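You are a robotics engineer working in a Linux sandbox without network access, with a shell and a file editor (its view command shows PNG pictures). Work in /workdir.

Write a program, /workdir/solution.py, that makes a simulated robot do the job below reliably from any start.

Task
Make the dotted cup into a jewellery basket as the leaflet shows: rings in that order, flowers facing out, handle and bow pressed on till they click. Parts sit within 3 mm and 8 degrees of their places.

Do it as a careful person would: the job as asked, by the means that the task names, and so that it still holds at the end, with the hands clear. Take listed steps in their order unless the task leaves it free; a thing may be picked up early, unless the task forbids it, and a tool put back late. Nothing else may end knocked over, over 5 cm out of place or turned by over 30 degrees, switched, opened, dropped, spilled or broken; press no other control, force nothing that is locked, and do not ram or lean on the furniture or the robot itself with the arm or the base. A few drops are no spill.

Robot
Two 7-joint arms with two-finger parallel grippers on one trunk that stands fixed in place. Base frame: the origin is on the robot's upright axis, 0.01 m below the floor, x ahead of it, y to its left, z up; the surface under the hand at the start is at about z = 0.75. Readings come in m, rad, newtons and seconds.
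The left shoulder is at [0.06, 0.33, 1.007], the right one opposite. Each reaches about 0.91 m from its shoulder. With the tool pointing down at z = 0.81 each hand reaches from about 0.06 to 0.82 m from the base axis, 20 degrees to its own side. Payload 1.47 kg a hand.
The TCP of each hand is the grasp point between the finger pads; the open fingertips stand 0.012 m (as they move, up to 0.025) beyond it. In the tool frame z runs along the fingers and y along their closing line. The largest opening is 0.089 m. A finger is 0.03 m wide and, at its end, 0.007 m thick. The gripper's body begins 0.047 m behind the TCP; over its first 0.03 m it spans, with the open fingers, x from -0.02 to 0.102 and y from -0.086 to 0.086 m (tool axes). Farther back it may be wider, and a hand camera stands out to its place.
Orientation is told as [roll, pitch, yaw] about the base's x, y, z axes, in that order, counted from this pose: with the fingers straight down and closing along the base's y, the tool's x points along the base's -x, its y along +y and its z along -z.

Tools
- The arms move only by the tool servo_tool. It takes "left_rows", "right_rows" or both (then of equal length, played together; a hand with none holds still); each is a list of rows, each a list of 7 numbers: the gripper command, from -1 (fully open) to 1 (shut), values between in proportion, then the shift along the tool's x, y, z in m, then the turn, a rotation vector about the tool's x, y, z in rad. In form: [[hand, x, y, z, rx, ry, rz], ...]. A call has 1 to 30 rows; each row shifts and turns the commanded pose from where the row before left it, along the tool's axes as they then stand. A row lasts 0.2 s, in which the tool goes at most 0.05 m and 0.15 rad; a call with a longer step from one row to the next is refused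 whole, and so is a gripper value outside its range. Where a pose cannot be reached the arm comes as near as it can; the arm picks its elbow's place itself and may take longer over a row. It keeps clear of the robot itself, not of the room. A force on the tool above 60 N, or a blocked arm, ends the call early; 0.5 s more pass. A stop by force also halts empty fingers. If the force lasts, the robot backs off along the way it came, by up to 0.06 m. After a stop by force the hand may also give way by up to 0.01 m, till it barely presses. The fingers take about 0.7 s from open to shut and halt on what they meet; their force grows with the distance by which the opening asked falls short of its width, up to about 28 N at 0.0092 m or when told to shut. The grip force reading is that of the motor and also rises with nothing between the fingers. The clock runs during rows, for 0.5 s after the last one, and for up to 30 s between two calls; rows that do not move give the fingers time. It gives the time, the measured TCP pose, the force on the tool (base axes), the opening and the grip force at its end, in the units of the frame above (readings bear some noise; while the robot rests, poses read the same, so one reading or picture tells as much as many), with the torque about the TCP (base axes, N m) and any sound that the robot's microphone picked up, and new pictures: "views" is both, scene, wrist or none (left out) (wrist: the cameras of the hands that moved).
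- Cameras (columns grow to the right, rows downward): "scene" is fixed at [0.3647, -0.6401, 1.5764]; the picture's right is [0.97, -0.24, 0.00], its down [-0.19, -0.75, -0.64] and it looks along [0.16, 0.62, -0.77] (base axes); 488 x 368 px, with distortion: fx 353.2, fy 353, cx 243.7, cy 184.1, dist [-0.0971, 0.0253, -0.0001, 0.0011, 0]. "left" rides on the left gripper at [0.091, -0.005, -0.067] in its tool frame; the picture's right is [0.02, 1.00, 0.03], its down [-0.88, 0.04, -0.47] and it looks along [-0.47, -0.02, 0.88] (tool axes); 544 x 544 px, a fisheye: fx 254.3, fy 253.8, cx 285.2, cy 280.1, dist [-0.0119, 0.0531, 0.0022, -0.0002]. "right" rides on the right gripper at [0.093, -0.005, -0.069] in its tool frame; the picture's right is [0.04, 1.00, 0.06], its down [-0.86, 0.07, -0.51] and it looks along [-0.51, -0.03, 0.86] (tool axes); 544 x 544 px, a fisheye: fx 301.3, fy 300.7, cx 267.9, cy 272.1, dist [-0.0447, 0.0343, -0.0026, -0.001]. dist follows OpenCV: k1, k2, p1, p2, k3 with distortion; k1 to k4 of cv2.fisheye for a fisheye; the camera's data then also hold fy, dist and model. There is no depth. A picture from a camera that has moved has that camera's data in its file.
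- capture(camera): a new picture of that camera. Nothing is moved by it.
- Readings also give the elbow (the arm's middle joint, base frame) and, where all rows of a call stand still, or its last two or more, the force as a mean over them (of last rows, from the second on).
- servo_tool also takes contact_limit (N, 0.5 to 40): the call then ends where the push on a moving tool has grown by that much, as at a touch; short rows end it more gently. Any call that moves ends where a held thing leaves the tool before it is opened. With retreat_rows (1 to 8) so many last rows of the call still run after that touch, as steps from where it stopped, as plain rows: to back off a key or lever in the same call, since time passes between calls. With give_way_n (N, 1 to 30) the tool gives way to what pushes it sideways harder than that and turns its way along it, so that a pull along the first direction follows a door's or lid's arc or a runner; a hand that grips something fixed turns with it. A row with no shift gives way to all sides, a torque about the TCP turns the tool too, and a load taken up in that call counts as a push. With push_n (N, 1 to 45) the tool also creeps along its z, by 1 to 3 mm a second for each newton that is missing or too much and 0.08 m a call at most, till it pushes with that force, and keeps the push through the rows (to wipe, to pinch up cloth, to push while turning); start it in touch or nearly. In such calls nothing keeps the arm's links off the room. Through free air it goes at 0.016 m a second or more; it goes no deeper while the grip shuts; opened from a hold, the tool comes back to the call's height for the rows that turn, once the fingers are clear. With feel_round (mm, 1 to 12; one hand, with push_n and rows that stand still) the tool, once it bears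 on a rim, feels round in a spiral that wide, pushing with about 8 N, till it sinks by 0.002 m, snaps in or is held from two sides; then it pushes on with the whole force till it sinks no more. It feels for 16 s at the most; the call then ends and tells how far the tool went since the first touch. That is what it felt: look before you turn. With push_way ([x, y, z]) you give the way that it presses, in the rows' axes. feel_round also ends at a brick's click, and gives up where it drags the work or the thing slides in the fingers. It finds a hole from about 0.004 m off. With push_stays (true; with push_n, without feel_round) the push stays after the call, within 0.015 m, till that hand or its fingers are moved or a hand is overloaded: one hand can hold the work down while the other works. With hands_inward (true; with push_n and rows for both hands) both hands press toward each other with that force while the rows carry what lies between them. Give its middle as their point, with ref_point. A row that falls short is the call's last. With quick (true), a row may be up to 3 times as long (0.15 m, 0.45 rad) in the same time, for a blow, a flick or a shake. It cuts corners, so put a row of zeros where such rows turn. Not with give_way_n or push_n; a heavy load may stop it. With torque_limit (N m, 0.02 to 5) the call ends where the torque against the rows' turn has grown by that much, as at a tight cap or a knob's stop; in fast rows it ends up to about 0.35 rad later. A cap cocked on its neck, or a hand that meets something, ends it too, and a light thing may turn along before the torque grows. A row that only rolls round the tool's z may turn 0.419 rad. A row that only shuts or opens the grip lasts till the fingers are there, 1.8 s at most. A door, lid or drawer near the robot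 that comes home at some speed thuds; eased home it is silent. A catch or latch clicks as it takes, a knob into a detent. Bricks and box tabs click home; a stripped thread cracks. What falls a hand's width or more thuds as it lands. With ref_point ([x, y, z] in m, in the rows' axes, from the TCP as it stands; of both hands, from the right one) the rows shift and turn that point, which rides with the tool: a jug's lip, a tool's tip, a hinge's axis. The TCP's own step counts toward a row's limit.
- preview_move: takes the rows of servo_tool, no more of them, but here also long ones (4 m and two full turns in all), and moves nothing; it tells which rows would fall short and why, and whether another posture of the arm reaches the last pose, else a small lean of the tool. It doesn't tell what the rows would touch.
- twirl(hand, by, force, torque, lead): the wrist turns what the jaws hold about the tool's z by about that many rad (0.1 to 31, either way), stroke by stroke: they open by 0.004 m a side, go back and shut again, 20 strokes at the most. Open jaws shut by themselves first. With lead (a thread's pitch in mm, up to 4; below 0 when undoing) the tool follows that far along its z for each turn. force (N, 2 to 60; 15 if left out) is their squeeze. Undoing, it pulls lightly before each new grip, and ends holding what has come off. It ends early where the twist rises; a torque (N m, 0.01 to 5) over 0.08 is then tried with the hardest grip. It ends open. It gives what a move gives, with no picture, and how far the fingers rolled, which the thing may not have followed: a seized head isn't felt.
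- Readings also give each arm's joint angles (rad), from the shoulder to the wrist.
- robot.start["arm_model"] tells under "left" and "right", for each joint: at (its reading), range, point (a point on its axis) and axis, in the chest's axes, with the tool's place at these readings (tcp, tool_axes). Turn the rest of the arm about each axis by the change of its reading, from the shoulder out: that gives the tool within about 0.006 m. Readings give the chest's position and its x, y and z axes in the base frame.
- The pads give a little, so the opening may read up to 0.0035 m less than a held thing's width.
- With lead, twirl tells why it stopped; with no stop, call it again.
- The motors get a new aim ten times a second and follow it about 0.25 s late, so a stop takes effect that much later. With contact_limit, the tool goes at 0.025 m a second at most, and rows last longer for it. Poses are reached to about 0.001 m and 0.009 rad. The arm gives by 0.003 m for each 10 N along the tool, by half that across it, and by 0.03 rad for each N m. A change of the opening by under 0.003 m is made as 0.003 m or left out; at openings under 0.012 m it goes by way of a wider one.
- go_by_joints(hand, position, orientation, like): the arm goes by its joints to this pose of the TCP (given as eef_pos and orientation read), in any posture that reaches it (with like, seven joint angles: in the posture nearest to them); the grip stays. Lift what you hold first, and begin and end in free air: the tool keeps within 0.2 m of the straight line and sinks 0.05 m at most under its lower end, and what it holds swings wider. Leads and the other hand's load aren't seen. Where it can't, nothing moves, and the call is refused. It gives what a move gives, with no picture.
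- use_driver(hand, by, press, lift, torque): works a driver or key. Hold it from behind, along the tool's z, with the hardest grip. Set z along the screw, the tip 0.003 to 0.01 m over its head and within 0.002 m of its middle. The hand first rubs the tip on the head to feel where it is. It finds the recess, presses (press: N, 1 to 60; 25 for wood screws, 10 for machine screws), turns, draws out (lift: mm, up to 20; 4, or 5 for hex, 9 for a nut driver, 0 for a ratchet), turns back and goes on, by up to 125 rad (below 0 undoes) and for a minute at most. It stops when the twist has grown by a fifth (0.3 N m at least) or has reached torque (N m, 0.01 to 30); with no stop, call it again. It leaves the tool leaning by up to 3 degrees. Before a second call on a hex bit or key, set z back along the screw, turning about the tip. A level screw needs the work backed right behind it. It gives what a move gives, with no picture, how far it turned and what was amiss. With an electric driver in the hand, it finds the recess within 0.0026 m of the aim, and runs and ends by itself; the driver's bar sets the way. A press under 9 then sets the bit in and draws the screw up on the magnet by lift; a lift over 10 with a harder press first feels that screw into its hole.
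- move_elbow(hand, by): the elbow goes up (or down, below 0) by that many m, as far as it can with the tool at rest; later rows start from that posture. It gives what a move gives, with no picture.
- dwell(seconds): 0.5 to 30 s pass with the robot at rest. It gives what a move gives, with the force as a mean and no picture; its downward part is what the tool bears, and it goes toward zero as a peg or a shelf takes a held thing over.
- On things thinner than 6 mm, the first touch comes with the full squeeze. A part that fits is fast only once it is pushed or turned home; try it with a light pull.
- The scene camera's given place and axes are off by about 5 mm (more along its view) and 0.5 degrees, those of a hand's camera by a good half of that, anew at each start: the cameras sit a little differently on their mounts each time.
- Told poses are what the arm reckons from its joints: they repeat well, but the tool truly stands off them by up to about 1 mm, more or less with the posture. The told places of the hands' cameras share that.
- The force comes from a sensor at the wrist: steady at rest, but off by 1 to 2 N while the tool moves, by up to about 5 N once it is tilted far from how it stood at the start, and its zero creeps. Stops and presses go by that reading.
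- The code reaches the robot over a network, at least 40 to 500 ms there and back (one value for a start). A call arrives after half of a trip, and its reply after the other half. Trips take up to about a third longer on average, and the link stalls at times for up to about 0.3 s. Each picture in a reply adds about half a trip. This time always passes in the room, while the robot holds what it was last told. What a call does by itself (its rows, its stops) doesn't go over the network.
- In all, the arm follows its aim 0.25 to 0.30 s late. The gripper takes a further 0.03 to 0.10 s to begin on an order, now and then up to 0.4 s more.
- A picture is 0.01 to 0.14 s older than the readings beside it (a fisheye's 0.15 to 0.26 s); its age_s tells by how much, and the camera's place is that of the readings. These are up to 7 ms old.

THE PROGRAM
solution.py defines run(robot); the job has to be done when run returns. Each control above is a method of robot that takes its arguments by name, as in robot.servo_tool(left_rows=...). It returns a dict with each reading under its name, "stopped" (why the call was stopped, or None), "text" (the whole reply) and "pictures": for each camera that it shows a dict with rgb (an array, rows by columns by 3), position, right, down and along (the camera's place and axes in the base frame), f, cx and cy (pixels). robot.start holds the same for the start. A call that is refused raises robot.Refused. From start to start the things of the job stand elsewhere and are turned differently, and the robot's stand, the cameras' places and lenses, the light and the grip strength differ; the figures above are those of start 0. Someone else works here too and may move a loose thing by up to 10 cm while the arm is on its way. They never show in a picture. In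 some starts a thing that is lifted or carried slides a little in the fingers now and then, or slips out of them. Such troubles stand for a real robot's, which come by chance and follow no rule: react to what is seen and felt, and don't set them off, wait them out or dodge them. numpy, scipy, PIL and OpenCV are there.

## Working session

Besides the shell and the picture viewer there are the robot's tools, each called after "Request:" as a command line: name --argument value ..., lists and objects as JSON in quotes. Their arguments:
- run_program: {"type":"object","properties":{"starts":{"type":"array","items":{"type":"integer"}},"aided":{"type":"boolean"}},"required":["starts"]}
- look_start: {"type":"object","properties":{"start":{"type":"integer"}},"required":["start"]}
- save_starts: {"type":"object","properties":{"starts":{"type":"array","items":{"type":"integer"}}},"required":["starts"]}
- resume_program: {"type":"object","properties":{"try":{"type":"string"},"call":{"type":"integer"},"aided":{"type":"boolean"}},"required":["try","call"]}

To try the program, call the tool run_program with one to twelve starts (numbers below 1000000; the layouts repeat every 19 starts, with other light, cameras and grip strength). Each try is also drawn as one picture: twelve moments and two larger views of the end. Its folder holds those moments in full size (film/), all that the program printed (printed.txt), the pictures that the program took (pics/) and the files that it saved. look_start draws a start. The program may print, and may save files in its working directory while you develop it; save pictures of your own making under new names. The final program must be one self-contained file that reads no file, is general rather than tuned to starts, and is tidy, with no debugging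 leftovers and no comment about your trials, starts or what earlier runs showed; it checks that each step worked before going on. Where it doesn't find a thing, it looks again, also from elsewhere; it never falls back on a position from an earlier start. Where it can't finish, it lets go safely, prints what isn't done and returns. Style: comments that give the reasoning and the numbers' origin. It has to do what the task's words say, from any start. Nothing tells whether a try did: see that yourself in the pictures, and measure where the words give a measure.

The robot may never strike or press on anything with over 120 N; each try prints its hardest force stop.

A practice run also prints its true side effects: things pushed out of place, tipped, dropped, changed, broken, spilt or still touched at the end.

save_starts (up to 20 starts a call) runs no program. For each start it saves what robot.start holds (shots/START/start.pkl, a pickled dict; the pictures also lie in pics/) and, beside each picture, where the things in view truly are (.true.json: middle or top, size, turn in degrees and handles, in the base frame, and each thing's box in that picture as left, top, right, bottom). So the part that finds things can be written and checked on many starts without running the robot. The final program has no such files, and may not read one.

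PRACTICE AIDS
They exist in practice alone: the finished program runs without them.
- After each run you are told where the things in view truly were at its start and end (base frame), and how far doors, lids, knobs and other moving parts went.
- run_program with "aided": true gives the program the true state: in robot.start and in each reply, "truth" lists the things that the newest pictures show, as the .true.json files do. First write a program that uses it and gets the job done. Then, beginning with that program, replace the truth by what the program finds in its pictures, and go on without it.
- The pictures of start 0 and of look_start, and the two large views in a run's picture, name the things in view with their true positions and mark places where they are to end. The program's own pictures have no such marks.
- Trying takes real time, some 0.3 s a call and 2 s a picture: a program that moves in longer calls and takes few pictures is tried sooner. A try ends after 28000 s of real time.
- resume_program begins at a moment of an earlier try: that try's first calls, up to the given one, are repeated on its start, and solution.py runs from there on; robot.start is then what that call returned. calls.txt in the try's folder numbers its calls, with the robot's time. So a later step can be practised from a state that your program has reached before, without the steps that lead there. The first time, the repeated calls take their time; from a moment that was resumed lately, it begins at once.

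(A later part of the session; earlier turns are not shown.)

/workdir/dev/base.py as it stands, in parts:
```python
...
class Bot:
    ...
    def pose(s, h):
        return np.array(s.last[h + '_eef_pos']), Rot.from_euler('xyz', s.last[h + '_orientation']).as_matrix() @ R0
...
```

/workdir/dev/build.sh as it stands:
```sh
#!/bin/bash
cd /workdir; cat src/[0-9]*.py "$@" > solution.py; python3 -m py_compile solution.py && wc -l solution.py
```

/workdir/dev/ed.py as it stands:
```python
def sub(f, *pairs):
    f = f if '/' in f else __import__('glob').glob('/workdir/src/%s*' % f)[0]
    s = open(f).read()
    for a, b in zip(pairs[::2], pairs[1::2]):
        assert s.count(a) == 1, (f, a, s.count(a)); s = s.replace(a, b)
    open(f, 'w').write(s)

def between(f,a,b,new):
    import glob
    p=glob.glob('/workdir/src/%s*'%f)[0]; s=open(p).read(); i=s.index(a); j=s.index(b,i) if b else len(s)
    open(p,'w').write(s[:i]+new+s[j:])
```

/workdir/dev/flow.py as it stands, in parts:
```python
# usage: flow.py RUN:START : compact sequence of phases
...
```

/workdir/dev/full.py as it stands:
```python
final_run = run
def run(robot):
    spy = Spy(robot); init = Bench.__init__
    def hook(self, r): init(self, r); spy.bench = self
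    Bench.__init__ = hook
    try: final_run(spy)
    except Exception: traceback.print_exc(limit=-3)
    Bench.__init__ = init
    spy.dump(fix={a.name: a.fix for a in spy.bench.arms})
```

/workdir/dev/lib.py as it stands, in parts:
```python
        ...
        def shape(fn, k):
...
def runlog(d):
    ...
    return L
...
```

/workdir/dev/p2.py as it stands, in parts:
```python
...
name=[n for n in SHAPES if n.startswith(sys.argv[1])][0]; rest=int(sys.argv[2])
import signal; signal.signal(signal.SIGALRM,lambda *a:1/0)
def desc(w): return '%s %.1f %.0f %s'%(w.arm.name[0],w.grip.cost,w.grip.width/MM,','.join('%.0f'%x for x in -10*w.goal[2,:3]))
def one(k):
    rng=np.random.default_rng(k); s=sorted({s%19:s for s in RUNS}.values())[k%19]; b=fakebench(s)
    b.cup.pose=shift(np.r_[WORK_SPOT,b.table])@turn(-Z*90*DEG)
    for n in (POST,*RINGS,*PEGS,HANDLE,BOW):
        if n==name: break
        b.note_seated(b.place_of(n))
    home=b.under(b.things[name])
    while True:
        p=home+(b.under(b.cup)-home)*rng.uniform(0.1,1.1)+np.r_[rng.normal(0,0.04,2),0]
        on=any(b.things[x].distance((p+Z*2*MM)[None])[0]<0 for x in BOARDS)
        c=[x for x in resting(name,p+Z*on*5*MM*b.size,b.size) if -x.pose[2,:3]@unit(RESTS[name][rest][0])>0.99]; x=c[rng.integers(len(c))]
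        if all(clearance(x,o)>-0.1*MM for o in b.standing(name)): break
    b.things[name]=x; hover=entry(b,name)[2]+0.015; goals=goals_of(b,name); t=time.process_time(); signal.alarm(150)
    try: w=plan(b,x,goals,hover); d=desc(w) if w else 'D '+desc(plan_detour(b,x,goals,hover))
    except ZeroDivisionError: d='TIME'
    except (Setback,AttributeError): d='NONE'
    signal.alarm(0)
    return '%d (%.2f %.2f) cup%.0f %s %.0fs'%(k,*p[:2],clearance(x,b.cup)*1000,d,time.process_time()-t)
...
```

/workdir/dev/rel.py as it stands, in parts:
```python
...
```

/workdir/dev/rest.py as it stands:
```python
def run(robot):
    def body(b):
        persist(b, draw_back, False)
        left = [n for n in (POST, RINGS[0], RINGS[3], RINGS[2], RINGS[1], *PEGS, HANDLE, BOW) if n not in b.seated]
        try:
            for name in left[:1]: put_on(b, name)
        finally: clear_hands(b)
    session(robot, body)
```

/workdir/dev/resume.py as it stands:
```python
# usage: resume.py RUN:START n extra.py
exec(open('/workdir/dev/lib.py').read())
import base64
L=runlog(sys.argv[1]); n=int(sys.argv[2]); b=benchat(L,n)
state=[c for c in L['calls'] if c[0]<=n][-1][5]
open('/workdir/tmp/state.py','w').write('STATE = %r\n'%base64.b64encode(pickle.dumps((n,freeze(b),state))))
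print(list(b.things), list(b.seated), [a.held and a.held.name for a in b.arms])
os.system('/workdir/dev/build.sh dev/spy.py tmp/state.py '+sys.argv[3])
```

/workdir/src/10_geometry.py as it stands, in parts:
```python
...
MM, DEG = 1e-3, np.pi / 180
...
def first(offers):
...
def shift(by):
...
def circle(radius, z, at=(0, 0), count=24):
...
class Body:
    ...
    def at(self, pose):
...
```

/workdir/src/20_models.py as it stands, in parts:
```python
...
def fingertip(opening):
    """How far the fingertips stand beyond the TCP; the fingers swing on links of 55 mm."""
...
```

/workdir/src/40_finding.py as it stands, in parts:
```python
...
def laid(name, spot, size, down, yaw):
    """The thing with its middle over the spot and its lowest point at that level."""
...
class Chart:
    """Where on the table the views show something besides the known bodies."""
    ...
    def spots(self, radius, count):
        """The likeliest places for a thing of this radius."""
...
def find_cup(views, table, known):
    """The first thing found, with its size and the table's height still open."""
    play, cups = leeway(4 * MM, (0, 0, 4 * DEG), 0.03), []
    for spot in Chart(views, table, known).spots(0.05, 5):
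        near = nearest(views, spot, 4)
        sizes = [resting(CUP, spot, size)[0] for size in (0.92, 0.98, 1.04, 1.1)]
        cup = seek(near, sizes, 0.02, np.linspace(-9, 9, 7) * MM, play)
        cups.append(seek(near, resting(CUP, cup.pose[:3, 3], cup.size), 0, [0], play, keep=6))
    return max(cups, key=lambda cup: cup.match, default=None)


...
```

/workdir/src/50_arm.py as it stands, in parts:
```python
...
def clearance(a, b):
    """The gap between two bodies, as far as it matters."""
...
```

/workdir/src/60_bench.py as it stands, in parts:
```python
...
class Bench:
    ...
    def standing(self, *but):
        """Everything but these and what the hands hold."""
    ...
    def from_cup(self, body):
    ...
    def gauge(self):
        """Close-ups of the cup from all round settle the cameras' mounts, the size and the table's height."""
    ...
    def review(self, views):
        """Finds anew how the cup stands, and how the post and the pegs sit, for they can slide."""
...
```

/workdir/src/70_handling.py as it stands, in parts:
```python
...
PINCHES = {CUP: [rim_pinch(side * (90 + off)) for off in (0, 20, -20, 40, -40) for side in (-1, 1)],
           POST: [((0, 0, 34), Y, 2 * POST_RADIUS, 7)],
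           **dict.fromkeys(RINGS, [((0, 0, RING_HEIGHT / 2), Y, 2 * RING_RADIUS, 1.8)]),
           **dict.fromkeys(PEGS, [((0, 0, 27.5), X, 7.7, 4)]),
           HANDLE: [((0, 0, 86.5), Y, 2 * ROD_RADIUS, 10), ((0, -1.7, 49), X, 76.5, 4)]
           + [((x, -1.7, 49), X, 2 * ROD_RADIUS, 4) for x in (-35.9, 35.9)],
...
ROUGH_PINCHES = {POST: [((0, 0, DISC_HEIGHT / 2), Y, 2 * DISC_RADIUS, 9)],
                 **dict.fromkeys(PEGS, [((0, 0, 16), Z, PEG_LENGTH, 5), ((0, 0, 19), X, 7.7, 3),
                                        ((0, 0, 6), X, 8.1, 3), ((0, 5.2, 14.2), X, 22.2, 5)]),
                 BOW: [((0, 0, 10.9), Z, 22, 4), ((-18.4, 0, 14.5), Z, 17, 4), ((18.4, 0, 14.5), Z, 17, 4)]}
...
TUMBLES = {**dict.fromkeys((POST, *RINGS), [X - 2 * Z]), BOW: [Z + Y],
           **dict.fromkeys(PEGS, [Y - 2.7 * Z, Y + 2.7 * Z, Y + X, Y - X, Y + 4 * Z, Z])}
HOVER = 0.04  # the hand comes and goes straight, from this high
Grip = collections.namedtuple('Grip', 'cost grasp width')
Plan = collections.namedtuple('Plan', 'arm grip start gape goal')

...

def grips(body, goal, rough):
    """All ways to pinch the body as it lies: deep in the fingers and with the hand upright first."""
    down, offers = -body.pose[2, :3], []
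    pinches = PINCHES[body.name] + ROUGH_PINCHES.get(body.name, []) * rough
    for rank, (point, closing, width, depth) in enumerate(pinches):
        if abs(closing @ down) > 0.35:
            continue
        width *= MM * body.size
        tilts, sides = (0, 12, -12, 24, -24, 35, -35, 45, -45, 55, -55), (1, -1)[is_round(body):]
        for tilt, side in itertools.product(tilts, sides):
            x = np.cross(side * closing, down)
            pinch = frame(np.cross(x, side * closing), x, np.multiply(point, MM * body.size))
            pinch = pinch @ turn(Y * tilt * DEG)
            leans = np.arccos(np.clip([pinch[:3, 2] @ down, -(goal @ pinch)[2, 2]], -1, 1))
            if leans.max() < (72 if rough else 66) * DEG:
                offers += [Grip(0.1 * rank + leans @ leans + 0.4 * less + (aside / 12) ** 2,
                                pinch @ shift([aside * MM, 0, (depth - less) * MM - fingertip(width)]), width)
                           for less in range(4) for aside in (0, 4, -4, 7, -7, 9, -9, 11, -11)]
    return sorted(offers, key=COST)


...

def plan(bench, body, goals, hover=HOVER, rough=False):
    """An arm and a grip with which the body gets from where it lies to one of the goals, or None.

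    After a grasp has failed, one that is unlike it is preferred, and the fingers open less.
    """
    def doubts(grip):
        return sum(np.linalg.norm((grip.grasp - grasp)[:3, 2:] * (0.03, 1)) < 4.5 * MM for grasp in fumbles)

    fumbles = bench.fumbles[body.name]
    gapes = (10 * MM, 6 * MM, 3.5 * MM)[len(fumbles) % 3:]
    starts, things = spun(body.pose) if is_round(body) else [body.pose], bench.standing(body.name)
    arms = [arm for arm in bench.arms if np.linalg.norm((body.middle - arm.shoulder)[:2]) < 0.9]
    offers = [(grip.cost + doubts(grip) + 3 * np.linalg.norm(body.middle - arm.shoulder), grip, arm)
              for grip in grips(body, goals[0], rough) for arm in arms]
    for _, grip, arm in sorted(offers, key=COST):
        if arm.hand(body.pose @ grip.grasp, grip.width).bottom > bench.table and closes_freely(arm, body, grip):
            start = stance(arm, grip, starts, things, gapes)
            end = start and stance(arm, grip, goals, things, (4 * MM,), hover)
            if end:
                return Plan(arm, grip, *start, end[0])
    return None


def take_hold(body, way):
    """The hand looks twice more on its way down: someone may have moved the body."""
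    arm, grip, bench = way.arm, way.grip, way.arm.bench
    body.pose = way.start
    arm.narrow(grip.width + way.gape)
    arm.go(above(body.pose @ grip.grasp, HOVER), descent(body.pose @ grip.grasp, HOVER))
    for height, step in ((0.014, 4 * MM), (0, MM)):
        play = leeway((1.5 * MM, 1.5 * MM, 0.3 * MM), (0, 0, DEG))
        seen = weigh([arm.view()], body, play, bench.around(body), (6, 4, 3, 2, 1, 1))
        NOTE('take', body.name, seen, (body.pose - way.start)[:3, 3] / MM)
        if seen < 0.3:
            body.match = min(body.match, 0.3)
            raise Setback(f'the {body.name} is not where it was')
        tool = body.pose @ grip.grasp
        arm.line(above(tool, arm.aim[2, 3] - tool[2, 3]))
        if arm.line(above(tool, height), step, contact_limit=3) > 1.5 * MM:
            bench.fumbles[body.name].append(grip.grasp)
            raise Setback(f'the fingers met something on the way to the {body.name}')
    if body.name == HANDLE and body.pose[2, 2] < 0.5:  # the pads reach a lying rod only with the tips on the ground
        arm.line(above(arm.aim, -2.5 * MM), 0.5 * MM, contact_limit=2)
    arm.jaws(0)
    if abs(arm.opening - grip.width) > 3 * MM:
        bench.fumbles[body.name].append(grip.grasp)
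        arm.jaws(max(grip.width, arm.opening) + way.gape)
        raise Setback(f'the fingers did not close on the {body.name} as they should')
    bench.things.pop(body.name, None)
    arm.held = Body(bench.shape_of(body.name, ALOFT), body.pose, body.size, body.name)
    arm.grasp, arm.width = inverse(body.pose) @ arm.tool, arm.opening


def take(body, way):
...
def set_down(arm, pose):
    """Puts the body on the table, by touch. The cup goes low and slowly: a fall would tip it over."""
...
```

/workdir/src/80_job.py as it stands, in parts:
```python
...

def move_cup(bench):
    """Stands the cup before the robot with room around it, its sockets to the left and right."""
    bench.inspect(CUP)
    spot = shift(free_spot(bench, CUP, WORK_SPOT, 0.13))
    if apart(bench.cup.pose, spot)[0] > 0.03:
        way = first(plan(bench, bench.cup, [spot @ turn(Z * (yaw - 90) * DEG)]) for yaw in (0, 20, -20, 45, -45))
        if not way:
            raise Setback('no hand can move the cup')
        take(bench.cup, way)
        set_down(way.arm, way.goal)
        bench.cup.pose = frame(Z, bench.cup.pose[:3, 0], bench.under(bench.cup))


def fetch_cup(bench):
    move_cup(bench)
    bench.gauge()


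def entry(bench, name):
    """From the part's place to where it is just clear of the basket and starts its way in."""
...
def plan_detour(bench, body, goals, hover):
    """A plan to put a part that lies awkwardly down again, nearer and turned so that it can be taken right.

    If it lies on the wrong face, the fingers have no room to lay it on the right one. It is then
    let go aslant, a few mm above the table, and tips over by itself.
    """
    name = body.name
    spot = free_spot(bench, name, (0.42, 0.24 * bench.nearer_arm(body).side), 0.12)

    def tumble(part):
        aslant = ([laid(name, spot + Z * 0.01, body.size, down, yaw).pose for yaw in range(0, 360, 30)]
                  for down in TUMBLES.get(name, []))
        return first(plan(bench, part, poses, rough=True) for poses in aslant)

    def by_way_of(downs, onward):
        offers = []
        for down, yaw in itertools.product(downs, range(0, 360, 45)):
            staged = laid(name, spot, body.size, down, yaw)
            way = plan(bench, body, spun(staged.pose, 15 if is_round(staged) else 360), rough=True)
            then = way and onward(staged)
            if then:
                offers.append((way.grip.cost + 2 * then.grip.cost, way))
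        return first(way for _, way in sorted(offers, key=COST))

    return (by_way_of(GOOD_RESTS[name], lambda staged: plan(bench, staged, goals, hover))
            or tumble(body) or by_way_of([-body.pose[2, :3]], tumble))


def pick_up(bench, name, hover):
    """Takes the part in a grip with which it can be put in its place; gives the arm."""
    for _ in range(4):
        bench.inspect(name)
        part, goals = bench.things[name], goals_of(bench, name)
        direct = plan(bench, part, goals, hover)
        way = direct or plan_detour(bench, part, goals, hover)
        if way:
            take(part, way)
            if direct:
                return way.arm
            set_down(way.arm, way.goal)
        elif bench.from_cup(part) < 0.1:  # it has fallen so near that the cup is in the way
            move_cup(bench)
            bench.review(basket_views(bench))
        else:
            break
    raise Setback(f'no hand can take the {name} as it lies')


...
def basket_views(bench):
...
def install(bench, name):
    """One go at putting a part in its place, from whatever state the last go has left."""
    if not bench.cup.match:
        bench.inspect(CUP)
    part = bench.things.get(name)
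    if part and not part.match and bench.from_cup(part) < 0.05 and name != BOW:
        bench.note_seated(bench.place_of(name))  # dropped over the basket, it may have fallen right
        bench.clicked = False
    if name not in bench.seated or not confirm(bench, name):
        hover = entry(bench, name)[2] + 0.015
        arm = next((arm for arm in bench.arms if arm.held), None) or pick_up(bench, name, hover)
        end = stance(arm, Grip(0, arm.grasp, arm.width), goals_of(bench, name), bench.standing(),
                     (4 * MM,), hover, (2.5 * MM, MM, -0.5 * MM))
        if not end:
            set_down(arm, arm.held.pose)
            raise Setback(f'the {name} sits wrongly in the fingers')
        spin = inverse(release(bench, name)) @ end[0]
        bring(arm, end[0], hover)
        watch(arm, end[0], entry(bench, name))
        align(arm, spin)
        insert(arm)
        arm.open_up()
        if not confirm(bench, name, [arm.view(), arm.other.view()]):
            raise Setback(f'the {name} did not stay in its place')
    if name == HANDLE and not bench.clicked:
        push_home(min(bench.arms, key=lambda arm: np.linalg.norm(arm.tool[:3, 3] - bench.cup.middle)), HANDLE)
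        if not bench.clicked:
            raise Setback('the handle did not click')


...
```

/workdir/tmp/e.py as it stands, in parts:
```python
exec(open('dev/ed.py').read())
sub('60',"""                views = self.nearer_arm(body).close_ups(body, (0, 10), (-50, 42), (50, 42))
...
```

```bash
cd /workdir && python3 - <<'E'
exec(open('dev/ed.py').read())
sub('40',"""    for spot in Chart(views, table, known).spots(0.05, 5):
""","""    for spot in Chart(views, table, known).spots(0.08, 5):  # so coarse that the rim blurs into one spot
""")
sub('70',"""Grip = collections.namedtuple('Grip', 'cost grasp width')
""","""EXACT, ROUGH, ANYHOW = range(3)  # how well a grip has to hold
Grip = collections.namedtuple('Grip', 'cost grasp width manner')
""",
'''def grips(body, goal, rough):
    """All ways to pinch the body as it lies: deep in the fingers and with the hand upright first."""
    down, offers = -body.pose[2, :3], []
    pinches = PINCHES[body.name] + ROUGH_PINCHES.get(body.name, []) * rough
    for rank, (point, closing, width, depth) in enumerate(pinches):
''','''def pinches(body, manner):
    """Anyhow means right across the part, in any direction: it twists in the fingers, but comes along."""
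    if manner != ANYHOW:
        return PINCHES[body.name] + ROUGH_PINCHES.get(body.name, []) * (manner == ROUGH)
    middle, closings = body.shape.middle / MM, circle(1, 0, count=16)[:8] @ body.pose[:3, :3]
    return [(middle + closing * (span.max() + span.min()) / 2, closing, np.ptp(span), 2)
            for closing, span in zip(closings, closings @ (body.shape.corners / MM - middle).T)]


def grips(body, goal, manner):
    """All ways to pinch the body as it lies: deep in the fingers and with the hand upright first."""
    down, offers = -body.pose[2, :3], []
    for rank, (point, closing, width, depth) in enumerate(pinches(body, manner)):
''',
"(72 if rough else 66)","(66 if manner == EXACT else 72)",
"""                                pinch @ shift([aside * MM, 0, (depth - less) * MM - fingertip(width)]), width)
""","""                                pinch @ shift([aside * MM, 0, (depth - less) * MM - fingertip(width)]), width, manner)
""",
"hover=HOVER, rough=False):","hover=HOVER, manner=EXACT):",
"grips(body, goals[0], rough)","grips(body, goals[0], manner)",
"    if abs(arm.opening - grip.width) > 3 * MM:\n","    if not (2 * MM if grip.manner == ANYHOW else grip.width - 3 * MM) < arm.opening < grip.width + 3 * MM:\n")
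sub('80',"poses, rough=True)","poses, manner=ROUGH)","else 360), rough=True)","else 360), manner=ROUGH)",
"Grip(0, arm.grasp, arm.width)","Grip(0, arm.grasp, arm.width, EXACT)",
"""    let go aslant, a few mm above the table, and tips over by itself.
""","""    let go aslant, a few mm above the table, and tips over by itself. If it is hemmed in, it is
    first of all fetched out into the open.
""",
"""            or tumble(body) or by_way_of([-body.pose[2, :3]], tumble))
""","""            or tumble(body) or by_way_of([lying], tumble)
            or plan(bench, body, turned(lying, 2 * MM), manner=ANYHOW))
""",
"""    name = body.name
    spot =""","""    name, lying = body.name, -body.pose[2, :3]
    spot =""",
"""    def tumble(part):
        aslant = ([laid(name, spot + Z * 0.01, body.size, down, yaw).pose for yaw in range(0, 360, 30)]
                  for down in TUMBLES.get(name, []))
        return first(plan(bench, part, poses, manner=ROUGH) for poses in aslant)
""","""    def turned(down, height):
        return [laid(name, spot + Z * height, body.size, down, yaw).pose for yaw in range(0, 360, 30)]

    def tumble(part):
        return first(plan(bench, part, turned(down, 0.01), manner=ROUGH) for down in TUMBLES.get(name, []))
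""")
s=open('dev/p2.py').read()
s=s.replace("if all(clearance(x,o)>-0.1*MM for o in b.standing(name)): break","if all(clearance(x,o)>-0.1*MM for o in b.standing(name)) and (not os.environ.get('TIGHT') or any(clearance(x.at(shift(d)@x.pose),o)<-0.1*MM for d in circle(4*MM,0,count=6) for o in b.standing(name))): break")
s=s.replace("'%s %.1f %.0f %s'%(w.arm.name[0],","'%s %.1f %.0f %s'%('ERA'[w.grip.manner],")
open('dev/p2.py','w').write(s)
E
python3 dev/resume.py 31:325 560 dev/rest.py; TIGHT=1 timeout 280 python3 dev/p2.py yellow 4 14;  TIGHT=1 timeout 280 python3 dev/p2.py yellow 2 14
```

```text
2173 solution.py
['leaflet', 'ring board', 'trim board', 'handle', 'bow', 'cup', 'yellow flower peg'] ['ring post', 'gold ring', 'blue stone ring', 'red stone ring', 'silver ring', 'white flower peg'] [None, None]
0 (0.54 -0.19) cup30 D A 0.5 32 7,-7,-0 6s | 1 (0.33 -0.02) cup0 D A 1.2 20 7,-7,-0 13s | 2 (0.41 0.05) cup0 D A 0.8 21 7,-7,-0 12s | 3 (0.36 0.05) cup2 D A 0.2 22 7,-7,-0 10s | 4 (0.41 -0.03) cup1 D R 0.8 31 7,-7,-0 2s | 5 (0.41 -0.04) cup1 D A 0.3 28 7,-7,-0 10s | 6 (0.52 -0.15) cup30 D R 3.4 30 7,7,-0 1s | 7 (0.38 -0.05) cup2 D R 1.3 32 7,-7,-0 5s | 8 (0.38 -0.05) cup-0 D A 0.1 20 7,-7,-0 10s | 9 (0.44 -0.24) cup30 D A 0.4 30 7,-7,-0 6s | 10 (0.33 -0.02) cup1 D A 0.9 25 7,-7,-0 15s | 11 (0.63 -0.23) cup30 D A 0.2 21 7,-7,-0 16s | 12 (0.37 -0.06) cup2 D A 0.1 29 7,-7,-0 10s | 13 (0.38 -0.05) cup1 D R 0.8 31 7,-7,-0 3s
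0 (0.41 0.03) cup0 D A 0.9 27 -0,-10,-0 31s | 1 (0.55 -0.29) cup30 D R 1.3 22 -0,-10,-0 18s | 2 (0.46 -0.17) cup30 D R 4.3 24 -0,2,10 1s | 3 (0.39 0.05) cup1 D R 1.2 21 -0,-10,-0 13s | 4 (0.58 -0.15) cup30 D R 3.9 21 -0,-0,10 1s | 5 (0.67 -0.11) cup30 D R 2.8 21 -0,2,10 1s | 6 (0.55 -0.18) cup30 D R 0.4 21 -0,-10,-0 10s | 7 (0.66 -0.16) cup30 D R 2.7 22 -0,-0,10 2s | 8 (0.54 -0.16) cup30 D R 3.9 21 -0,-0,10 1s | 9 (0.57 -0.27) cup30 D A 0.6 28 -0,-10,-0 46s | 10 (0.62 -0.11) cup30 D R 4.3 23 -0,2,10 1s | 11 (0.58 -0.27) cup30 D R 3.9 21 -0,3,-9 0s | 12 (0.66 -0.40) cup30 D R 1.3 33 -0,-10,-0 16s | 13 (0.41 -0.04) cup2 D A 0.4 21 -0,-10,-0 29s
```

Request:
resume_program --try "031_start325" --call 560 --aided true

```text
start 325: the program ran to its end; ended at 1221 s after 181 calls; force stops 0; side effects: none; picture: runs/032_start325/film.png
truly, at the start (base frame, m): basket body middle [0.689, -0.093, 0.758], turned -87.0 degrees; ring post middle [0.755, 0.164, 0.762], turned 15.0 degrees; wide gold ring middle [0.703, 0.149, 0.749], turned -80.0 degrees; blue stone ring middle [0.634, 0.157, 0.749], turned -80.0 degrees; red stone ring middle [0.695, 0.079, 0.749], turned 132.0 degrees; wide silver ring middle [0.625, 0.088, 0.749], turned 138.0 degrees; white flower peg middle [0.512, -0.332, 0.743], turned 125.0 degrees; yellow flower peg middle [0.599, -0.365, 0.743], turned -126.0 degrees; arched handle middle [0.664, -0.267, 0.786], turned -112.0 degrees; white bow middle [0.671, -0.338, 0.743], turned 166.0 degrees; trim board middle [0.624, -0.293, 0.746], turned -112.0 degrees
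truly, at the end (base frame, m): basket body middle [0.379, 0.0, 0.758], turned -90.0 degrees; ring post middle [0.379, 0.0, 0.762], turned 90.0 degrees; wide gold ring middle [0.378, 0.0, 0.745], turned -109.0 degrees; blue stone ring middle [0.378, 0.0, 0.751], turned -109.0 degrees; red stone ring middle [0.379, 0.0, 0.757], turned 133.0 degrees; wide silver ring middle [0.379, 0.0, 0.763], turned 90.0 degrees; white flower peg middle [0.338, 0.0, 0.784], turned -91.0 degrees; yellow flower peg middle [0.419, 0.0, 0.784], turned 91.0 degrees; arched handle middle [0.664, -0.267, 0.786], turned -112.0 degrees; white bow middle [0.671, -0.338, 0.743], turned 166.0 degrees; trim board middle [0.624, -0.293, 0.746], turned -112.0 degrees
1220.5 741 39
```

```bash
cd /workdir && python3 - <<'E'
exec(open('dev/ed.py').read())
sub('80',"def move_cup(bench):","def fetch_cup(bench):",
"""

def fetch_cup(bench):
    move_cup(bench)
    bench.gauge()
""","""    bench.gauge()
""",
"""        if way:
            take(part, way)
            if direct:
                return way.arm
            set_down(way.arm, way.goal)
        elif bench.from_cup(part) < 0.1:  # it has fallen so near that the cup is in the way
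            move_cup(bench)
            bench.review(basket_views(bench))
        else:
            break
""","""        if not way:
            break
        take(part, way)
        if direct:
            return way.arm
        set_down(way.arm, way.goal)
""")
E
sed -n 14,32p src/80_job.py; grep -v review runs/032_start325/notes.txt | cut -c1-70 | head -24; dev/build.sh dev/spy.py dev/full.py
```

```text
def fetch_cup(bench):
    """Stands the cup before the robot with room around it, its sockets to the left and right."""
    bench.inspect(CUP)
    spot = shift(free_spot(bench, CUP, WORK_SPOT, 0.13))
    if apart(bench.cup.pose, spot)[0] > 0.03:
        way = first(plan(bench, bench.cup, [spot @ turn(Z * (yaw - 90) * DEG)]) for yaw in (0, 20, -20, 45, -45))
        if not way:
            raise Setback('no hand can move the cup')
        take(bench.cup, way)
        set_down(way.arm, way.goal)
        bench.cup.pose = frame(Z, bench.cup.pose[:3, 0], bench.under(bench.cup))
    bench.gauge()


def entry(bench, name):
    """From the part's place to where it is just clear of the basket and starts its way in."""
    if name == POST:
575: sits yellow flower peg 0.12 [2.61 0.79 0.31]
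585: locate yellow flower peg 0.59 [0.57 0.02 0.74]
597: inspect yellow flower peg 0.57 [0.58 0.02 0.74]
602: take yellow flower peg 0.6 [-0.21 -0.09 -0.17]
606: take yellow flower peg 0.57 [-0.28 -0.3  -0.37]
613: load yellow flower peg 0.33 [-0.22  0.38 -0.06] 0.0
618: load yellow flower peg 0.34 [0.07 0.15 0.59] 0.0
635: inspect yellow flower peg 0.61 [0.42 0.23 0.74]
640: take yellow flower peg 0.65 [-0.19  0.17 -0.08]
644: take yellow flower peg 0.63 [-0.34  0.33 -0.19]
651: load yellow flower peg 0.65 [-2.06 -0.23  2.38] 0.0
655: load yellow flower peg 0.68 [-0.21 -0.    0.28] 0.0
674: inspect yellow flower peg 0.18 [0.43 0.24 0.74]
684: locate yellow flower peg 0.59 [0.44 0.24 0.74]
695: inspect yellow flower peg 0.58 [0.44 0.24 0.74]
704: take yellow flower peg 0.69 [-0.55  0.   -0.01]
708: take yellow flower peg 0.69 [-0.57  0.06 -0.  ]
715: load yellow flower peg 0.74 [ 0.22 -0.73  0.2 ] 0.0
723: load yellow flower peg 0.73 [ 0.71 -2.   -0.62] 2.65
723: align yellow flower peg [  3.19   0.65 -14.47] 2.55
727: load yellow flower peg 0.72 [-0.31 -0.03  0.16] 0.0
727: align yellow flower peg [-0.15 -0.38  0.08] 0.06
729: insert yellow flower peg 0.0 False
736: sits yellow flower peg 0.69 [-0.21 -0.32  0.01]
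2165 solution.py
```

Request:
run_program --starts '[321,330,331,332,333,334,335,336,337,338,339,340]' --aided true

```text
start 321: the program ran to its end; ended at 1748 s after 937 calls; force stops 0; side effects: none; picture: runs/033_start321/film.png
truly, at the start (base frame, m): basket body middle [0.62, 0.084, 0.774], turned -62.0 degrees; ring post middle [0.652, 0.408, 0.777], turned -33.0 degrees; wide gold ring middle [0.501, 0.331, 0.763], turned -74.0 degrees; blue stone ring middle [0.576, 0.337, 0.763], turned 114.0 degrees; red stone ring middle [0.582, 0.262, 0.763], turned -44.0 degrees; wide silver ring middle [0.507, 0.256, 0.763], turned -24.0 degrees; white flower peg middle [0.507, -0.314, 0.758], turned -136.0 degrees; yellow flower peg middle [0.649, -0.347, 0.758], turned -18.0 degrees; arched handle middle [0.637, -0.242, 0.803], turned -90.0 degrees; white bow middle [0.546, -0.186, 0.758], turned 76.0 degrees; trim board middle [0.608, -0.286, 0.761], turned -90.0 degrees
truly, at the end (base frame, m): basket body middle [0.379, 0.0, 0.774], turned -88.0 degrees; ring post middle [0.379, -0.001, 0.777], turned -91.0 degrees; wide silver ring middle [0.378, 0.0, 0.778], turned -60.0 degrees; white flower peg middle [0.335, -0.002, 0.801], turned -86.0 degrees; yellow flower peg middle [0.422, 0.002, 0.801], turned 91.0 degrees; arched handle middle [0.379, 0.0, 0.827], turned 92.0 degrees; white bow middle [0.379, 0.0, 0.88], turned 92.0 degrees; ring board middle [0.587, 0.338, 0.756], turned -85.0 degrees; trim board middle [0.609, -0.286, 0.761], turned -90.0 degrees
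Setback: the blue stone ring slipped out of the fingers.
Setback: the red stone ring slipped out of the fingers.
Setback: the bow slipped out of the fingers.
Setback: the bow slipped out of the fingers.
The basket is finished.

start 330: the program ran to its end; ended at 1255 s after 719 calls; force stops 0; side effects: none; picture: runs/033_start330/film.png
truly, at the start (base frame, m): basket body middle [0.711, 0.067, 0.759], turned -120.0 degrees; ring post middle [0.754, 0.362, 0.763], turned 77.0 degrees; wide gold ring middle [0.661, 0.311, 0.75], turned -81.0 degrees; blue stone ring middle [0.613, 0.228, 0.75], turned -47.0 degrees; red stone ring middle [0.678, 0.246, 0.75], turned 161.0 degrees; wide silver ring middle [0.596, 0.294, 0.75], turned 8.0 degrees; white flower peg middle [0.581, -0.299, 0.75], turned -47.0 degrees; yellow flower peg middle [0.701, -0.169, 0.745], turned -167.0 degrees; arched handle middle [0.747, -0.189, 0.786], turned -85.0 degrees; white bow middle [0.634, -0.139, 0.745], turned 138.0 degrees; ring board middle [0.67, 0.313, 0.743], turned -75.0 degrees; trim board middle [0.723, -0.23, 0.748], turned -85.0 degrees
truly, at the end (base frame, m): basket body middle [0.381, -0.002, 0.759], turned -88.0 degrees; ring post middle [0.381, -0.002, 0.763], turned 33.0 degrees; wide gold ring middle [0.379, -0.001, 0.746], turned -130.0 degrees; blue stone ring middle [0.379, 0.0, 0.752], turned -90.0 degrees; red stone ring middle [0.38, -0.002, 0.758], turned 119.0 degrees; wide silver ring middle [0.38, -0.001, 0.764], turned -40.0 degrees; white flower peg middle [0.342, -0.004, 0.784], turned -87.0 degrees; yellow flower peg middle [0.419, 0.0, 0.784], turned 93.0 degrees; arched handle middle [0.381, -0.002,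 0.808], turned 92.0 degrees; white bow middle [0.381, -0.002, 0.855], turned -87.0 degrees; ring board middle [0.67, 0.313, 0.743], turned -75.0 degrees
The basket is finished.

start 331: the program ran to its end; ended at 1443 s after 858 calls; force stops 0; side effects: none; picture: runs/033_start331/film.png
truly, at the start (base frame, m): basket body middle [0.645, 0.005, 0.763], turned -104.0 degrees; ring post middle [0.546, 0.388, 0.767], turned -74.0 degrees; wide gold ring middle [0.529, 0.212, 0.754], turned 85.0 degrees; blue stone ring middle [0.531, 0.278, 0.754], turned 97.0 degrees; red stone ring middle [0.595, 0.211, 0.754], turned -57.0 degrees; wide silver ring middle [0.596, 0.277, 0.754], turned 175.0 degrees; white flower peg middle [0.515, -0.28, 0.745], turned 125.0 degrees; yellow flower peg middle [0.7, -0.169, 0.749], turned -26.0 degrees; arched handle middle [0.673, -0.206, 0.789], turned -67.0 degrees; white bow middle [0.633, -0.358, 0.749], turned -15.0 degrees; trim board middle [0.664, -0.251, 0.752], turned -67.0 degrees; ring board middle [0.606, 0.276, 0.748], turned -91.0 degrees
truly, at the end (base frame, m): basket body middle [0.38, -0.002, 0.763], turned -89.0 degrees; ring post middle [0.38, -0.002, 0.767], turned -148.0 degrees; wide silver ring middle [0.379, -0.001, 0.767], turned 135.0 degrees; white flower peg middle [0.342, -0.003, 0.787], turned -93.0 degrees; yellow flower peg middle [0.417, -0.001, 0.787], turned 92.0 degrees; arched handle middle [0.38, -0.002, 0.81], turned 91.0 degrees; white bow middle [0.38, -0.002, 0.856], turned -89.0 degrees; ring board middle [0.606, 0.276, 0.748], turned -91.0 degrees; trim board middle [0.664, -0.251, 0.752], turned -67.0 degrees
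The basket is finished.

start 332: the program ran to its end; ended at 1016 s after 708 calls; force stops 0; side effects: none; picture: runs/033_start332/film.png
truly, at the start (base frame, m): basket body middle [0.693, 0.028, 0.757], turned -65.0 degrees; ring post middle [0.703, 0.206, 0.76], turned 102.0 degrees; wide gold ring middle [0.544, 0.229, 0.748], turned -69.0 degrees; blue stone ring middle [0.609, 0.231, 0.748], turned 112.0 degrees; red stone ring middle [0.542, 0.294, 0.748], turned -54.0 degrees; wide silver ring middle [0.607, 0.296, 0.748], turned -23.0 degrees; white flower peg middle [0.524, -0.216, 0.743], turned -32.0 degrees; yellow flower peg middle [0.657, -0.227, 0.743], turned -71.0 degrees; arched handle middle [0.634, -0.168, 0.783], turned -73.0 degrees; white bow middle [0.656, -0.348, 0.738], turned -49.0 degrees; ring board middle [0.616, 0.297, 0.742], turned -88.0 degrees; white t-shirt middle [0.567, -0.77, 0.761], its own corners (two of the hem, then the upper outer ends) [[0.631, -0.783, 0.735], [0.596, -0.698, 0.735], [0.564, -0.673, 0.734], [0.617, -0.848, 0.734]], the middle of its top edge [0.466, -0.756, 0.735], 20% lying open; jewellery basket leaflet middle [0.898, 0.008, 0.866], turned -84.0 degrees
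truly, at the end (base frame, m): basket body middle [0.381, 0.001, 0.757], turned -87.0 degrees; ring post middle [0.381, 0.002, 0.76], turned 73.0 degrees; wide silver ring middle [0.381, 0.002, 0.761], turned -77.0 degrees; white flower peg middle [0.343, 0.0, 0.78], turned -89.0 degrees; yellow flower peg middle [0.418, 0.002, 0.78], turned 91.0 degrees; arched handle middle [0.381, 0.001, 0.803], turned 93.0 degrees; white bow middle [0.381, 0.001, 0.849], turned -89.0 degrees; ring board middle [0.616, 0.297, 0.742], turned -88.0 degrees; trim board middle [0.62, -0.211, 0.746], turned -73.0 degrees
The basket is finished.

start 333: the program ran to its end; ended at 2002 s after 1311 calls; force stops 0; side effects: none; picture: runs/033_start333/film.png
truly, at the start (base frame, m): basket body middle [0.722, 0.083, 0.763], turned -76.0 degrees; ring post middle [0.839, 0.26, 0.767], turned 60.0 degrees; wide gold ring middle [0.737, 0.194, 0.754], turned 77.0 degrees; blue stone ring middle [0.666, 0.199, 0.754], turned -78.0 degrees; red stone ring middle [0.742, 0.264, 0.754], turned -44.0 degrees; wide silver ring middle [0.671, 0.269, 0.754], turned -17.0 degrees; white flower peg middle [0.573, -0.278, 0.746], turned -33.0 degrees; yellow flower peg middle [0.666, -0.138, 0.748], turned 163.0 degrees; arched handle middle [0.748, -0.143, 0.791], turned -91.0 degrees; white bow middle [0.738, -0.256, 0.748], turned -15.0 degrees; trim board middle [0.714, -0.182, 0.751], turned -91.0 degrees
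truly, at the end (base frame, m): basket body middle [0.379, 0.0, 0.763], turned -89.0 degrees; ring post middle [0.379, 0.0, 0.767], turned -89.0 degrees; wide silver ring middle [0.378, 0.0, 0.768], turned -133.0 degrees; white flower peg middle [0.338, -0.001, 0.789], turned -88.0 degrees; arched handle middle [0.748, -0.143, 0.791], turned -91.0 degrees; white bow middle [0.738, -0.256, 0.748], turned -15.0 degrees
Setback: the silver ring slipped out of the fingers.
Setback: the yellow flower peg slipped out of the fingers.
Setback: the yellow flower peg is nowhere to be seen.
Setback: the yellow flower peg is nowhere to be seen.
Setback: the yellow flower peg is nowhere to be seen.
Setback: the yellow flower peg is nowhere to be seen.
Setback: the yellow flower peg is nowhere to be seen.
Setback: the yellow flower peg is nowhere to be seen.
Setback: the yellow flower peg is nowhere to be seen.
Cannot go on: the yellow flower peg is nowhere to be seen.
Not in place: yellow flower peg, handle, bow.

start 334: the program ran to its end; ended at 1185 s after 807 calls; force stops 0; side effects: none; picture: runs/033_start334/film.png
truly, at the start (base frame, m): basket body middle [0.684, -0.013, 0.77], turned -99.0 degrees; ring post middle [0.677, 0.311, 0.774], turned -134.0 degrees; wide gold ring middle [0.634, 0.19, 0.761], turned -86.0 degrees; blue stone ring middle [0.658, 0.254, 0.761], turned -87.0 degrees; red stone ring middle [0.572, 0.213, 0.761], turned 125.0 degrees; wide silver ring middle [0.595, 0.279, 0.761], turned -20.0 degrees; white flower peg middle [0.514, -0.332, 0.756], turned 158.0 degrees; yellow flower peg middle [0.614, -0.364, 0.756], turned 74.0 degrees; arched handle middle [0.677, -0.261, 0.797], turned -111.0 degrees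; white bow middle [0.615, -0.173, 0.756], turned 7.0 degrees; trim board middle [0.638, -0.288, 0.759], turned -111.0 degrees
truly, at the end (base frame, m): basket body middle [0.382, 0.001, 0.77], turned -89.0 degrees; ring post middle [0.382, 0.001, 0.774], turned 168.0 degrees; wide gold ring middle [0.382, 0.001, 0.757], turned -162.0 degrees; blue stone ring middle [0.382, 0.001, 0.763], turned -163.0 degrees; red stone ring middle [0.382, 0.001, 0.769], turned 64.0 degrees; wide silver ring middle [0.382, 0.001, 0.775], turned -77.0 degrees; white flower peg middle [0.343, 0.0, 0.795], turned -88.0 degrees; yellow flower peg middle [0.421, 0.0, 0.795], turned 88.0 degrees; arched handle middle [0.382, 0.001, 0.818], turned 91.0 degrees; white bow middle [0.382, 0.001, 0.866], turned -89.0 degrees; trim board middle [0.638, -0.288, 0.759], turned -111.0 degrees; ring board middle [0.667, 0.251, 0.754], turned -109.0 degrees
The basket is finished.

start 335: the program ran to its end; ended at 1189 s after 831 calls; force stops 0; side effects: none; picture: runs/033_start335/film.png
truly, at the start (base frame, m): basket body middle [0.644, -0.107, 0.762], turned -89.0 degrees; ring post middle [0.788, 0.164, 0.765], turned 120.0 degrees; wide gold ring middle [0.609, 0.186, 0.752], turned 79.0 degrees; blue stone ring middle [0.664, 0.107, 0.752], turned -58.0 degrees; red stone ring middle [0.676, 0.173, 0.752], turned -31.0 degrees; wide silver ring middle [0.597, 0.119, 0.752], turned -25.0 degrees; white flower peg middle [0.419, -0.402, 0.752], turned 59.0 degrees; yellow flower peg middle [0.586, -0.424, 0.747], turned -165.0 degrees; arched handle middle [0.607, -0.302, 0.788], turned -93.0 degrees; white bow middle [0.593, -0.244, 0.747], turned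 -114.0 degrees; trim board middle [0.579, -0.339, 0.75], turned -93.0 degrees; ring board middle [0.685, 0.172, 0.746], turned -100.0 degrees
truly, at the end (base frame, m): basket body middle [0.379, -0.001, 0.762], turned -89.0 degrees; ring post middle [0.378, -0.001, 0.765], turned -45.0 degrees; wide silver ring middle [0.377, -0.001, 0.766], turned -72.0 degrees; white flower peg middle [0.34, -0.002, 0.786], turned -89.0 degrees; yellow flower peg middle [0.418, 0.0, 0.786], turned 92.0 degrees; arched handle middle [0.379, -0.001, 0.81], turned 91.0 degrees; white bow middle [0.379, -0.001, 0.857], turned -88.0 degrees; trim board middle [0.579, -0.339, 0.75], turned -93.0 degrees
Setback: the cup is not where it was.
The basket is finished.

start 336: the program ran to its end; ended at 1162 s after 792 calls; force stops 0; side effects: none; picture: runs/033_start336/film.png
truly, at the start (base frame, m): basket body middle [0.656, 0.042, 0.762], turned -94.0 degrees; ring post middle [0.676, 0.342, 0.766], turned -81.0 degrees; wide gold ring middle [0.669, 0.259, 0.752], turned -77.0 degrees; blue stone ring middle [0.671, 0.187, 0.752], turned 97.0 degrees; red stone ring middle [0.598, 0.184, 0.752], turned 154.0 degrees; wide silver ring middle [0.596, 0.257, 0.752], turned 176.0 degrees; white flower peg middle [0.47, -0.299, 0.752], turned -139.0 degrees; yellow flower peg middle [0.763, -0.182, 0.747], turned 172.0 degrees; arched handle middle [0.661, -0.211, 0.791], turned -93.0 degrees; white bow middle [0.633, -0.25, 0.747], turned -102.0 degrees; trim board middle [0.63, -0.251, 0.75], turned -93.0 degrees
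truly, at the end (base frame, m): basket body middle [0.38, 0.0, 0.762], turned -89.0 degrees; ring post middle [0.38, 0.0, 0.766], turned -110.0 degrees; wide silver ring middle [0.379, 0.0, 0.767], turned 132.0 degrees; white flower peg middle [0.338, -0.001, 0.789], turned -87.0 degrees; yellow flower peg middle [0.422, 0.001, 0.789], turned 91.0 degrees; arched handle middle [0.38, 0.0, 0.814], turned 92.0 degrees; white bow middle [0.38, 0.0, 0.865], turned -88.0 degrees; trim board middle [0.631, -0.25, 0.75], turned -93.0 degrees; ring board middle [0.679, 0.26, 0.745], turned -88.0 degrees
Setback: there is no free way for the right arm.
Setback: the yellow flower peg sits wrongly in the fingers.
The basket is finished.

start 337: the program ran to its end; ended at 1386 s after 866 calls; force stops 0; side effects: none; picture: runs/033_start337/film.png
truly, at the start (base frame, m): basket body middle [0.779, -0.019, 0.76], turned -108.0 degrees; ring post middle [0.715, 0.346, 0.763], turned -124.0 degrees; wide gold ring middle [0.681, 0.3, 0.751], turned -104.0 degrees; blue stone ring middle [0.659, 0.237, 0.751], turned -103.0 degrees; red stone ring middle [0.744, 0.278, 0.751], turned 109.0 degrees; wide silver ring middle [0.722, 0.215, 0.751], turned 138.0 degrees; white flower peg middle [0.61, -0.136, 0.751], turned 155.0 degrees; yellow flower peg middle [0.683, -0.34, 0.746], turned -83.0 degrees; arched handle middle [0.709, -0.238, 0.786], turned -89.0 degrees; white bow middle [0.782, -0.299, 0.745], turned 51.0 degrees; trim board middle [0.683, -0.276, 0.748], turned -89.0 degrees
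truly, at the end (base frame, m): basket body middle [0.382, 0.005, 0.76], turned -91.0 degrees; ring post middle [0.382, 0.004, 0.763], turned -139.0 degrees; wide silver ring middle [0.382, 0.005, 0.764], turned 97.0 degrees; white flower peg middle [0.343, 0.004, 0.784], turned -89.0 degrees; yellow flower peg middle [0.42, 0.003, 0.784], turned 87.0 degrees; arched handle middle [0.382, 0.005, 0.807], turned 89.0 degrees; white bow middle [0.382, 0.005, 0.854], turned -90.0 degrees; trim board middle [0.683, -0.277, 0.748], turned -89.0 degrees
The basket is finished.

start 338: the program ran to its end; ended at 1691 s after 1075 calls; force stops 0; side effects: none; picture: runs/033_start338/film.png
truly, at the start (base frame, m): basket body middle [0.748, -0.297, 0.766], turned -130.0 degrees; ring post middle [0.827, -0.074, 0.769], turned 46.0 degrees; wide gold ring middle [0.674, -0.044, 0.756], turned -82.0 degrees; blue stone ring middle [0.756, 0.016, 0.756], turned 88.0 degrees; red stone ring middle [0.685, 0.027, 0.756], turned 113.0 degrees; wide silver ring middle [0.745, -0.055, 0.756], turned -40.0 degrees; white flower peg middle [0.51, -0.554, 0.751], turned 33.0 degrees; yellow flower peg middle [0.773, -0.408, 0.756], turned -61.0 degrees; arched handle middle [0.678, -0.48, 0.794], turned -103.0 degrees; white bow middle [0.692, -0.417, 0.75], turned -3.0 degrees; trim board middle [0.641, -0.513, 0.753], turned -103.0 degrees; ring board middle [0.766, 0.014, 0.749], turned -99.0 degrees
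truly, at the end (base frame, m): basket body middle [0.452, -0.079, 0.766], turned -89.0 degrees; ring post middle [0.452, -0.078, 0.769], turned -88.0 degrees; wide silver ring middle [0.453, -0.078, 0.77], turned -117.0 degrees; white flower peg middle [0.411, -0.079, 0.792], turned -90.0 degrees; yellow flower peg middle [0.493, -0.076, 0.792], turned 90.0 degrees; arched handle middle [0.452, -0.079, 0.817], turned 91.0 degrees; white bow middle [0.693, -0.416, 0.75], turned -3.0 degrees; trim board middle [0.643, -0.512, 0.753], turned -104.0 degrees
Setback: the bow did not go home.
Setback: the bow did not go home.
Setback: the bow did not go home.
Setback: the bow did not go home.
Setback: the bow did not go home.
Setback: the bow did not go home.
Setback: the bow did not go home.
Setback: the bow did not go home.
Cannot go on: the bow did not go home.
Not in place: bow.

start 339: the program ran to its end; ended at 1180 s after 821 calls; force stops 0; side effects: none; picture: runs/033_start339/film.png
truly, at the start (base frame, m): basket body middle [0.708, -0.108, 0.76], turned -126.0 degrees; ring post middle [0.857, 0.207, 0.764], turned 33.0 degrees; wide gold ring middle [0.662, 0.193, 0.751], turned 52.0 degrees; blue stone ring middle [0.718, 0.156, 0.751], turned 72.0 degrees; red stone ring middle [0.756, 0.213, 0.751], turned 95.0 degrees; wide silver ring middle [0.699, 0.25, 0.751], turned -41.0 degrees; white flower peg middle [0.519, -0.303, 0.746], turned 129.0 degrees; yellow flower peg middle [0.733, -0.237, 0.746], turned -115.0 degrees; arched handle middle [0.664, -0.298, 0.787], turned -95.0 degrees; white bow middle [0.623, -0.279, 0.746], turned -88.0 degrees; trim board middle [0.634, -0.335, 0.749], turned -95.0 degrees
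truly, at the end (base frame, m): basket body middle [0.38, 0.001, 0.76], turned -89.0 degrees; ring post middle [0.38, 0.001, 0.764], turned -176.0 degrees; wide silver ring middle [0.381, 0.001, 0.765], turned -81.0 degrees; white flower peg middle [0.34, 0.001, 0.785], turned -89.0 degrees; yellow flower peg middle [0.419, 0.002, 0.785], turned 90.0 degrees; arched handle middle [0.38, 0.001, 0.809], turned 91.0 degrees; white bow middle [0.38, 0.001, 0.856], turned -89.0 degrees; trim board middle [0.634, -0.335, 0.749], turned -95.0 degrees
The basket is finished.

start 340: the program ran to its end; ended at 1451 s after 846 calls; force stops 0; side effects: none; picture: runs/033_start340/film.png
truly, at the start (base frame, m): basket body middle [0.62, 0.084, 0.774], turned -62.0 degrees; ring post middle [0.652, 0.408, 0.777], turned -33.0 degrees; wide gold ring middle [0.501, 0.33, 0.763], turned -74.0 degrees; blue stone ring middle [0.576, 0.336, 0.763], turned 114.0 degrees; red stone ring middle [0.582, 0.261, 0.763], turned -44.0 degrees; wide silver ring middle [0.507, 0.255, 0.763], turned -24.0 degrees; white flower peg middle [0.507, -0.314, 0.758], turned -136.0 degrees; yellow flower peg middle [0.649, -0.347, 0.758], turned -18.0 degrees; arched handle middle [0.637, -0.243, 0.803], turned -90.0 degrees; white bow middle [0.547, -0.186, 0.758], turned 76.0 degrees; trim board middle [0.608, -0.286, 0.761], turned -90.0 degrees; ring board middle [0.587, 0.337, 0.756], turned -85.0 degrees
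truly, at the end (base frame, m): basket body middle [0.381, 0.001, 0.774], turned -90.0 degrees; ring post middle [0.38, 0.002, 0.777], turned -108.0 degrees; wide silver ring middle [0.379, 0.002, 0.778], turned -87.0 degrees; white flower peg middle [0.337, 0.002, 0.801], turned -91.0 degrees; yellow flower peg middle [0.424, 0.001, 0.801], turned 89.0 degrees; arched handle middle [0.381, 0.001, 0.827], turned 90.0 degrees; white bow middle [0.381, 0.001, 0.88], turned -90.0 degrees; ring board middle [0.587, 0.337, 0.756], turned -85.0 degrees; trim board middle [0.608, -0.286, 0.761], turned -90.0 degrees
Setback: the cup is not where it was.
The basket is finished.
```

```bash
cd /workdir && python3 dev/rel.py 33:338 cup | head -12; grep -E "press|insert (bow|handle)|REFUSED" runs/033_start338/notes.txt | head -9; python3 dev/flow.py 33:338 | grep -E "^\[(bow|\])" | cut -c1-500; python3 dev/rel.py 33:333 yellow | head -5;  grep -E "yellow" runs/033_start333/notes.txt | sed -n 5,14p; python3 - <<'E'
exec(open('/workdir/dev/lib.py').read())
import re
L=runlog('33:333'); n=int(re.findall(r'(\d+): SETBACK the yellow flower peg slipped',open(L['dir']+'/notes.txt').read())[0])
es=[e for e in L['log'] if e['n']>n][:3]; os.system('python3 dev/see.py 33:333 cup %s 400 10 raw'%','.join(str(e['n']) for e in es)); print(n,[e['n'] for e in es])
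E
```

```text
9 sight_fi cup [ 748. -297.  766. -130.    0.]
95 take cup [ 749. -296.  782. -128.    1.]
99 set_down cup [450. -81. 782. -88.   1.]
111 close_up cup [450. -81. 766. -89.   0.]
556 install cup [449. -81. 766. -89.   0.]
617 install cup [450. -81. 766. -89.   0.]
747 set_down cup [451. -81. 766. -89.   0.]
930 align cup [451. -80. 766. -89.   0.]
958 set_down cup [452. -80. 766. -89.   0.]
1065 set_down cup [452. -79. 766. -89.   0.]
602: insert handle 1.63 False
610: press False 10.8 [ 0.48  0.47 -0.8 ]
642: press True 16.3 [-0.21 -0.19 -2.  ]
694: insert bow 0.96 False
702: press False 11.5 [ 0.17  0.63 -0.8 ]
725: insert bow 0.92 False
732: press False 11.4 [ 0.3   0.18 -0.7 ]
800: insert bow 0.61 False
807: press False 12.0 [ 0.36  0.41 -0.4 ]
[] 1:survey 63:read_leaflet 70:fetch_cup/inspect 82:fetch_cup/take 96:fetch_cup/set_down 106:fetch_cup/gauge 146:tell_rings_apart/inspect 
[bow] 648:put_on/pick_up 677:put_on/bring 684:put_on/watch 686:put_on/align 694:put_on/insert 711:put_on/draw_back 713:put_on/bring 714:put_on/watch 717:put_on/align 725:put_on/insert 742:put_on/draw_back 758:put_on/pick_up 787:put_on/bring 790:put_on/watch 792:put_on/align 800:put_on/insert 816:put_on/draw_back 818:put_on/bring 819:put_on/watch 822:put_on/align 830:put_on/insert 847:put_on/draw_back 863:put_on/pick_up 892:put_on/bring 895:put_on/watch 898:put_on/align 906:put_on/insert 923:put_
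612: load yellow flower peg 0.75 [-1.83 -0.35  1.57] 0.0
618: load yellow flower peg 0.72 [-0.69 -0.1   0.9 ] 0.0
636: inspect yellow flower peg 0.69 [ 0.42 -0.24  0.74]
641: take yellow flower peg 0.79 [-0.7  -0.54 -0.  ]
645: take yellow flower peg 0.77 [-0.68 -0.64 -0.06]
652: load yellow flower peg 0.77 [ 0.68  0.62 -0.48] 0.0
654: SETBACK the yellow flower peg slipped out of the fingers
668: locate yellow flower peg 0.26 [ 0.26 -0.42  0.76]
709: locate yellow flower peg 0.24 [ 0.31 -0.31  0.74]
747: locate yellow flower peg 0.25 [ 0.32 -0.34  0.74]
654 [661, 664, 668]
```

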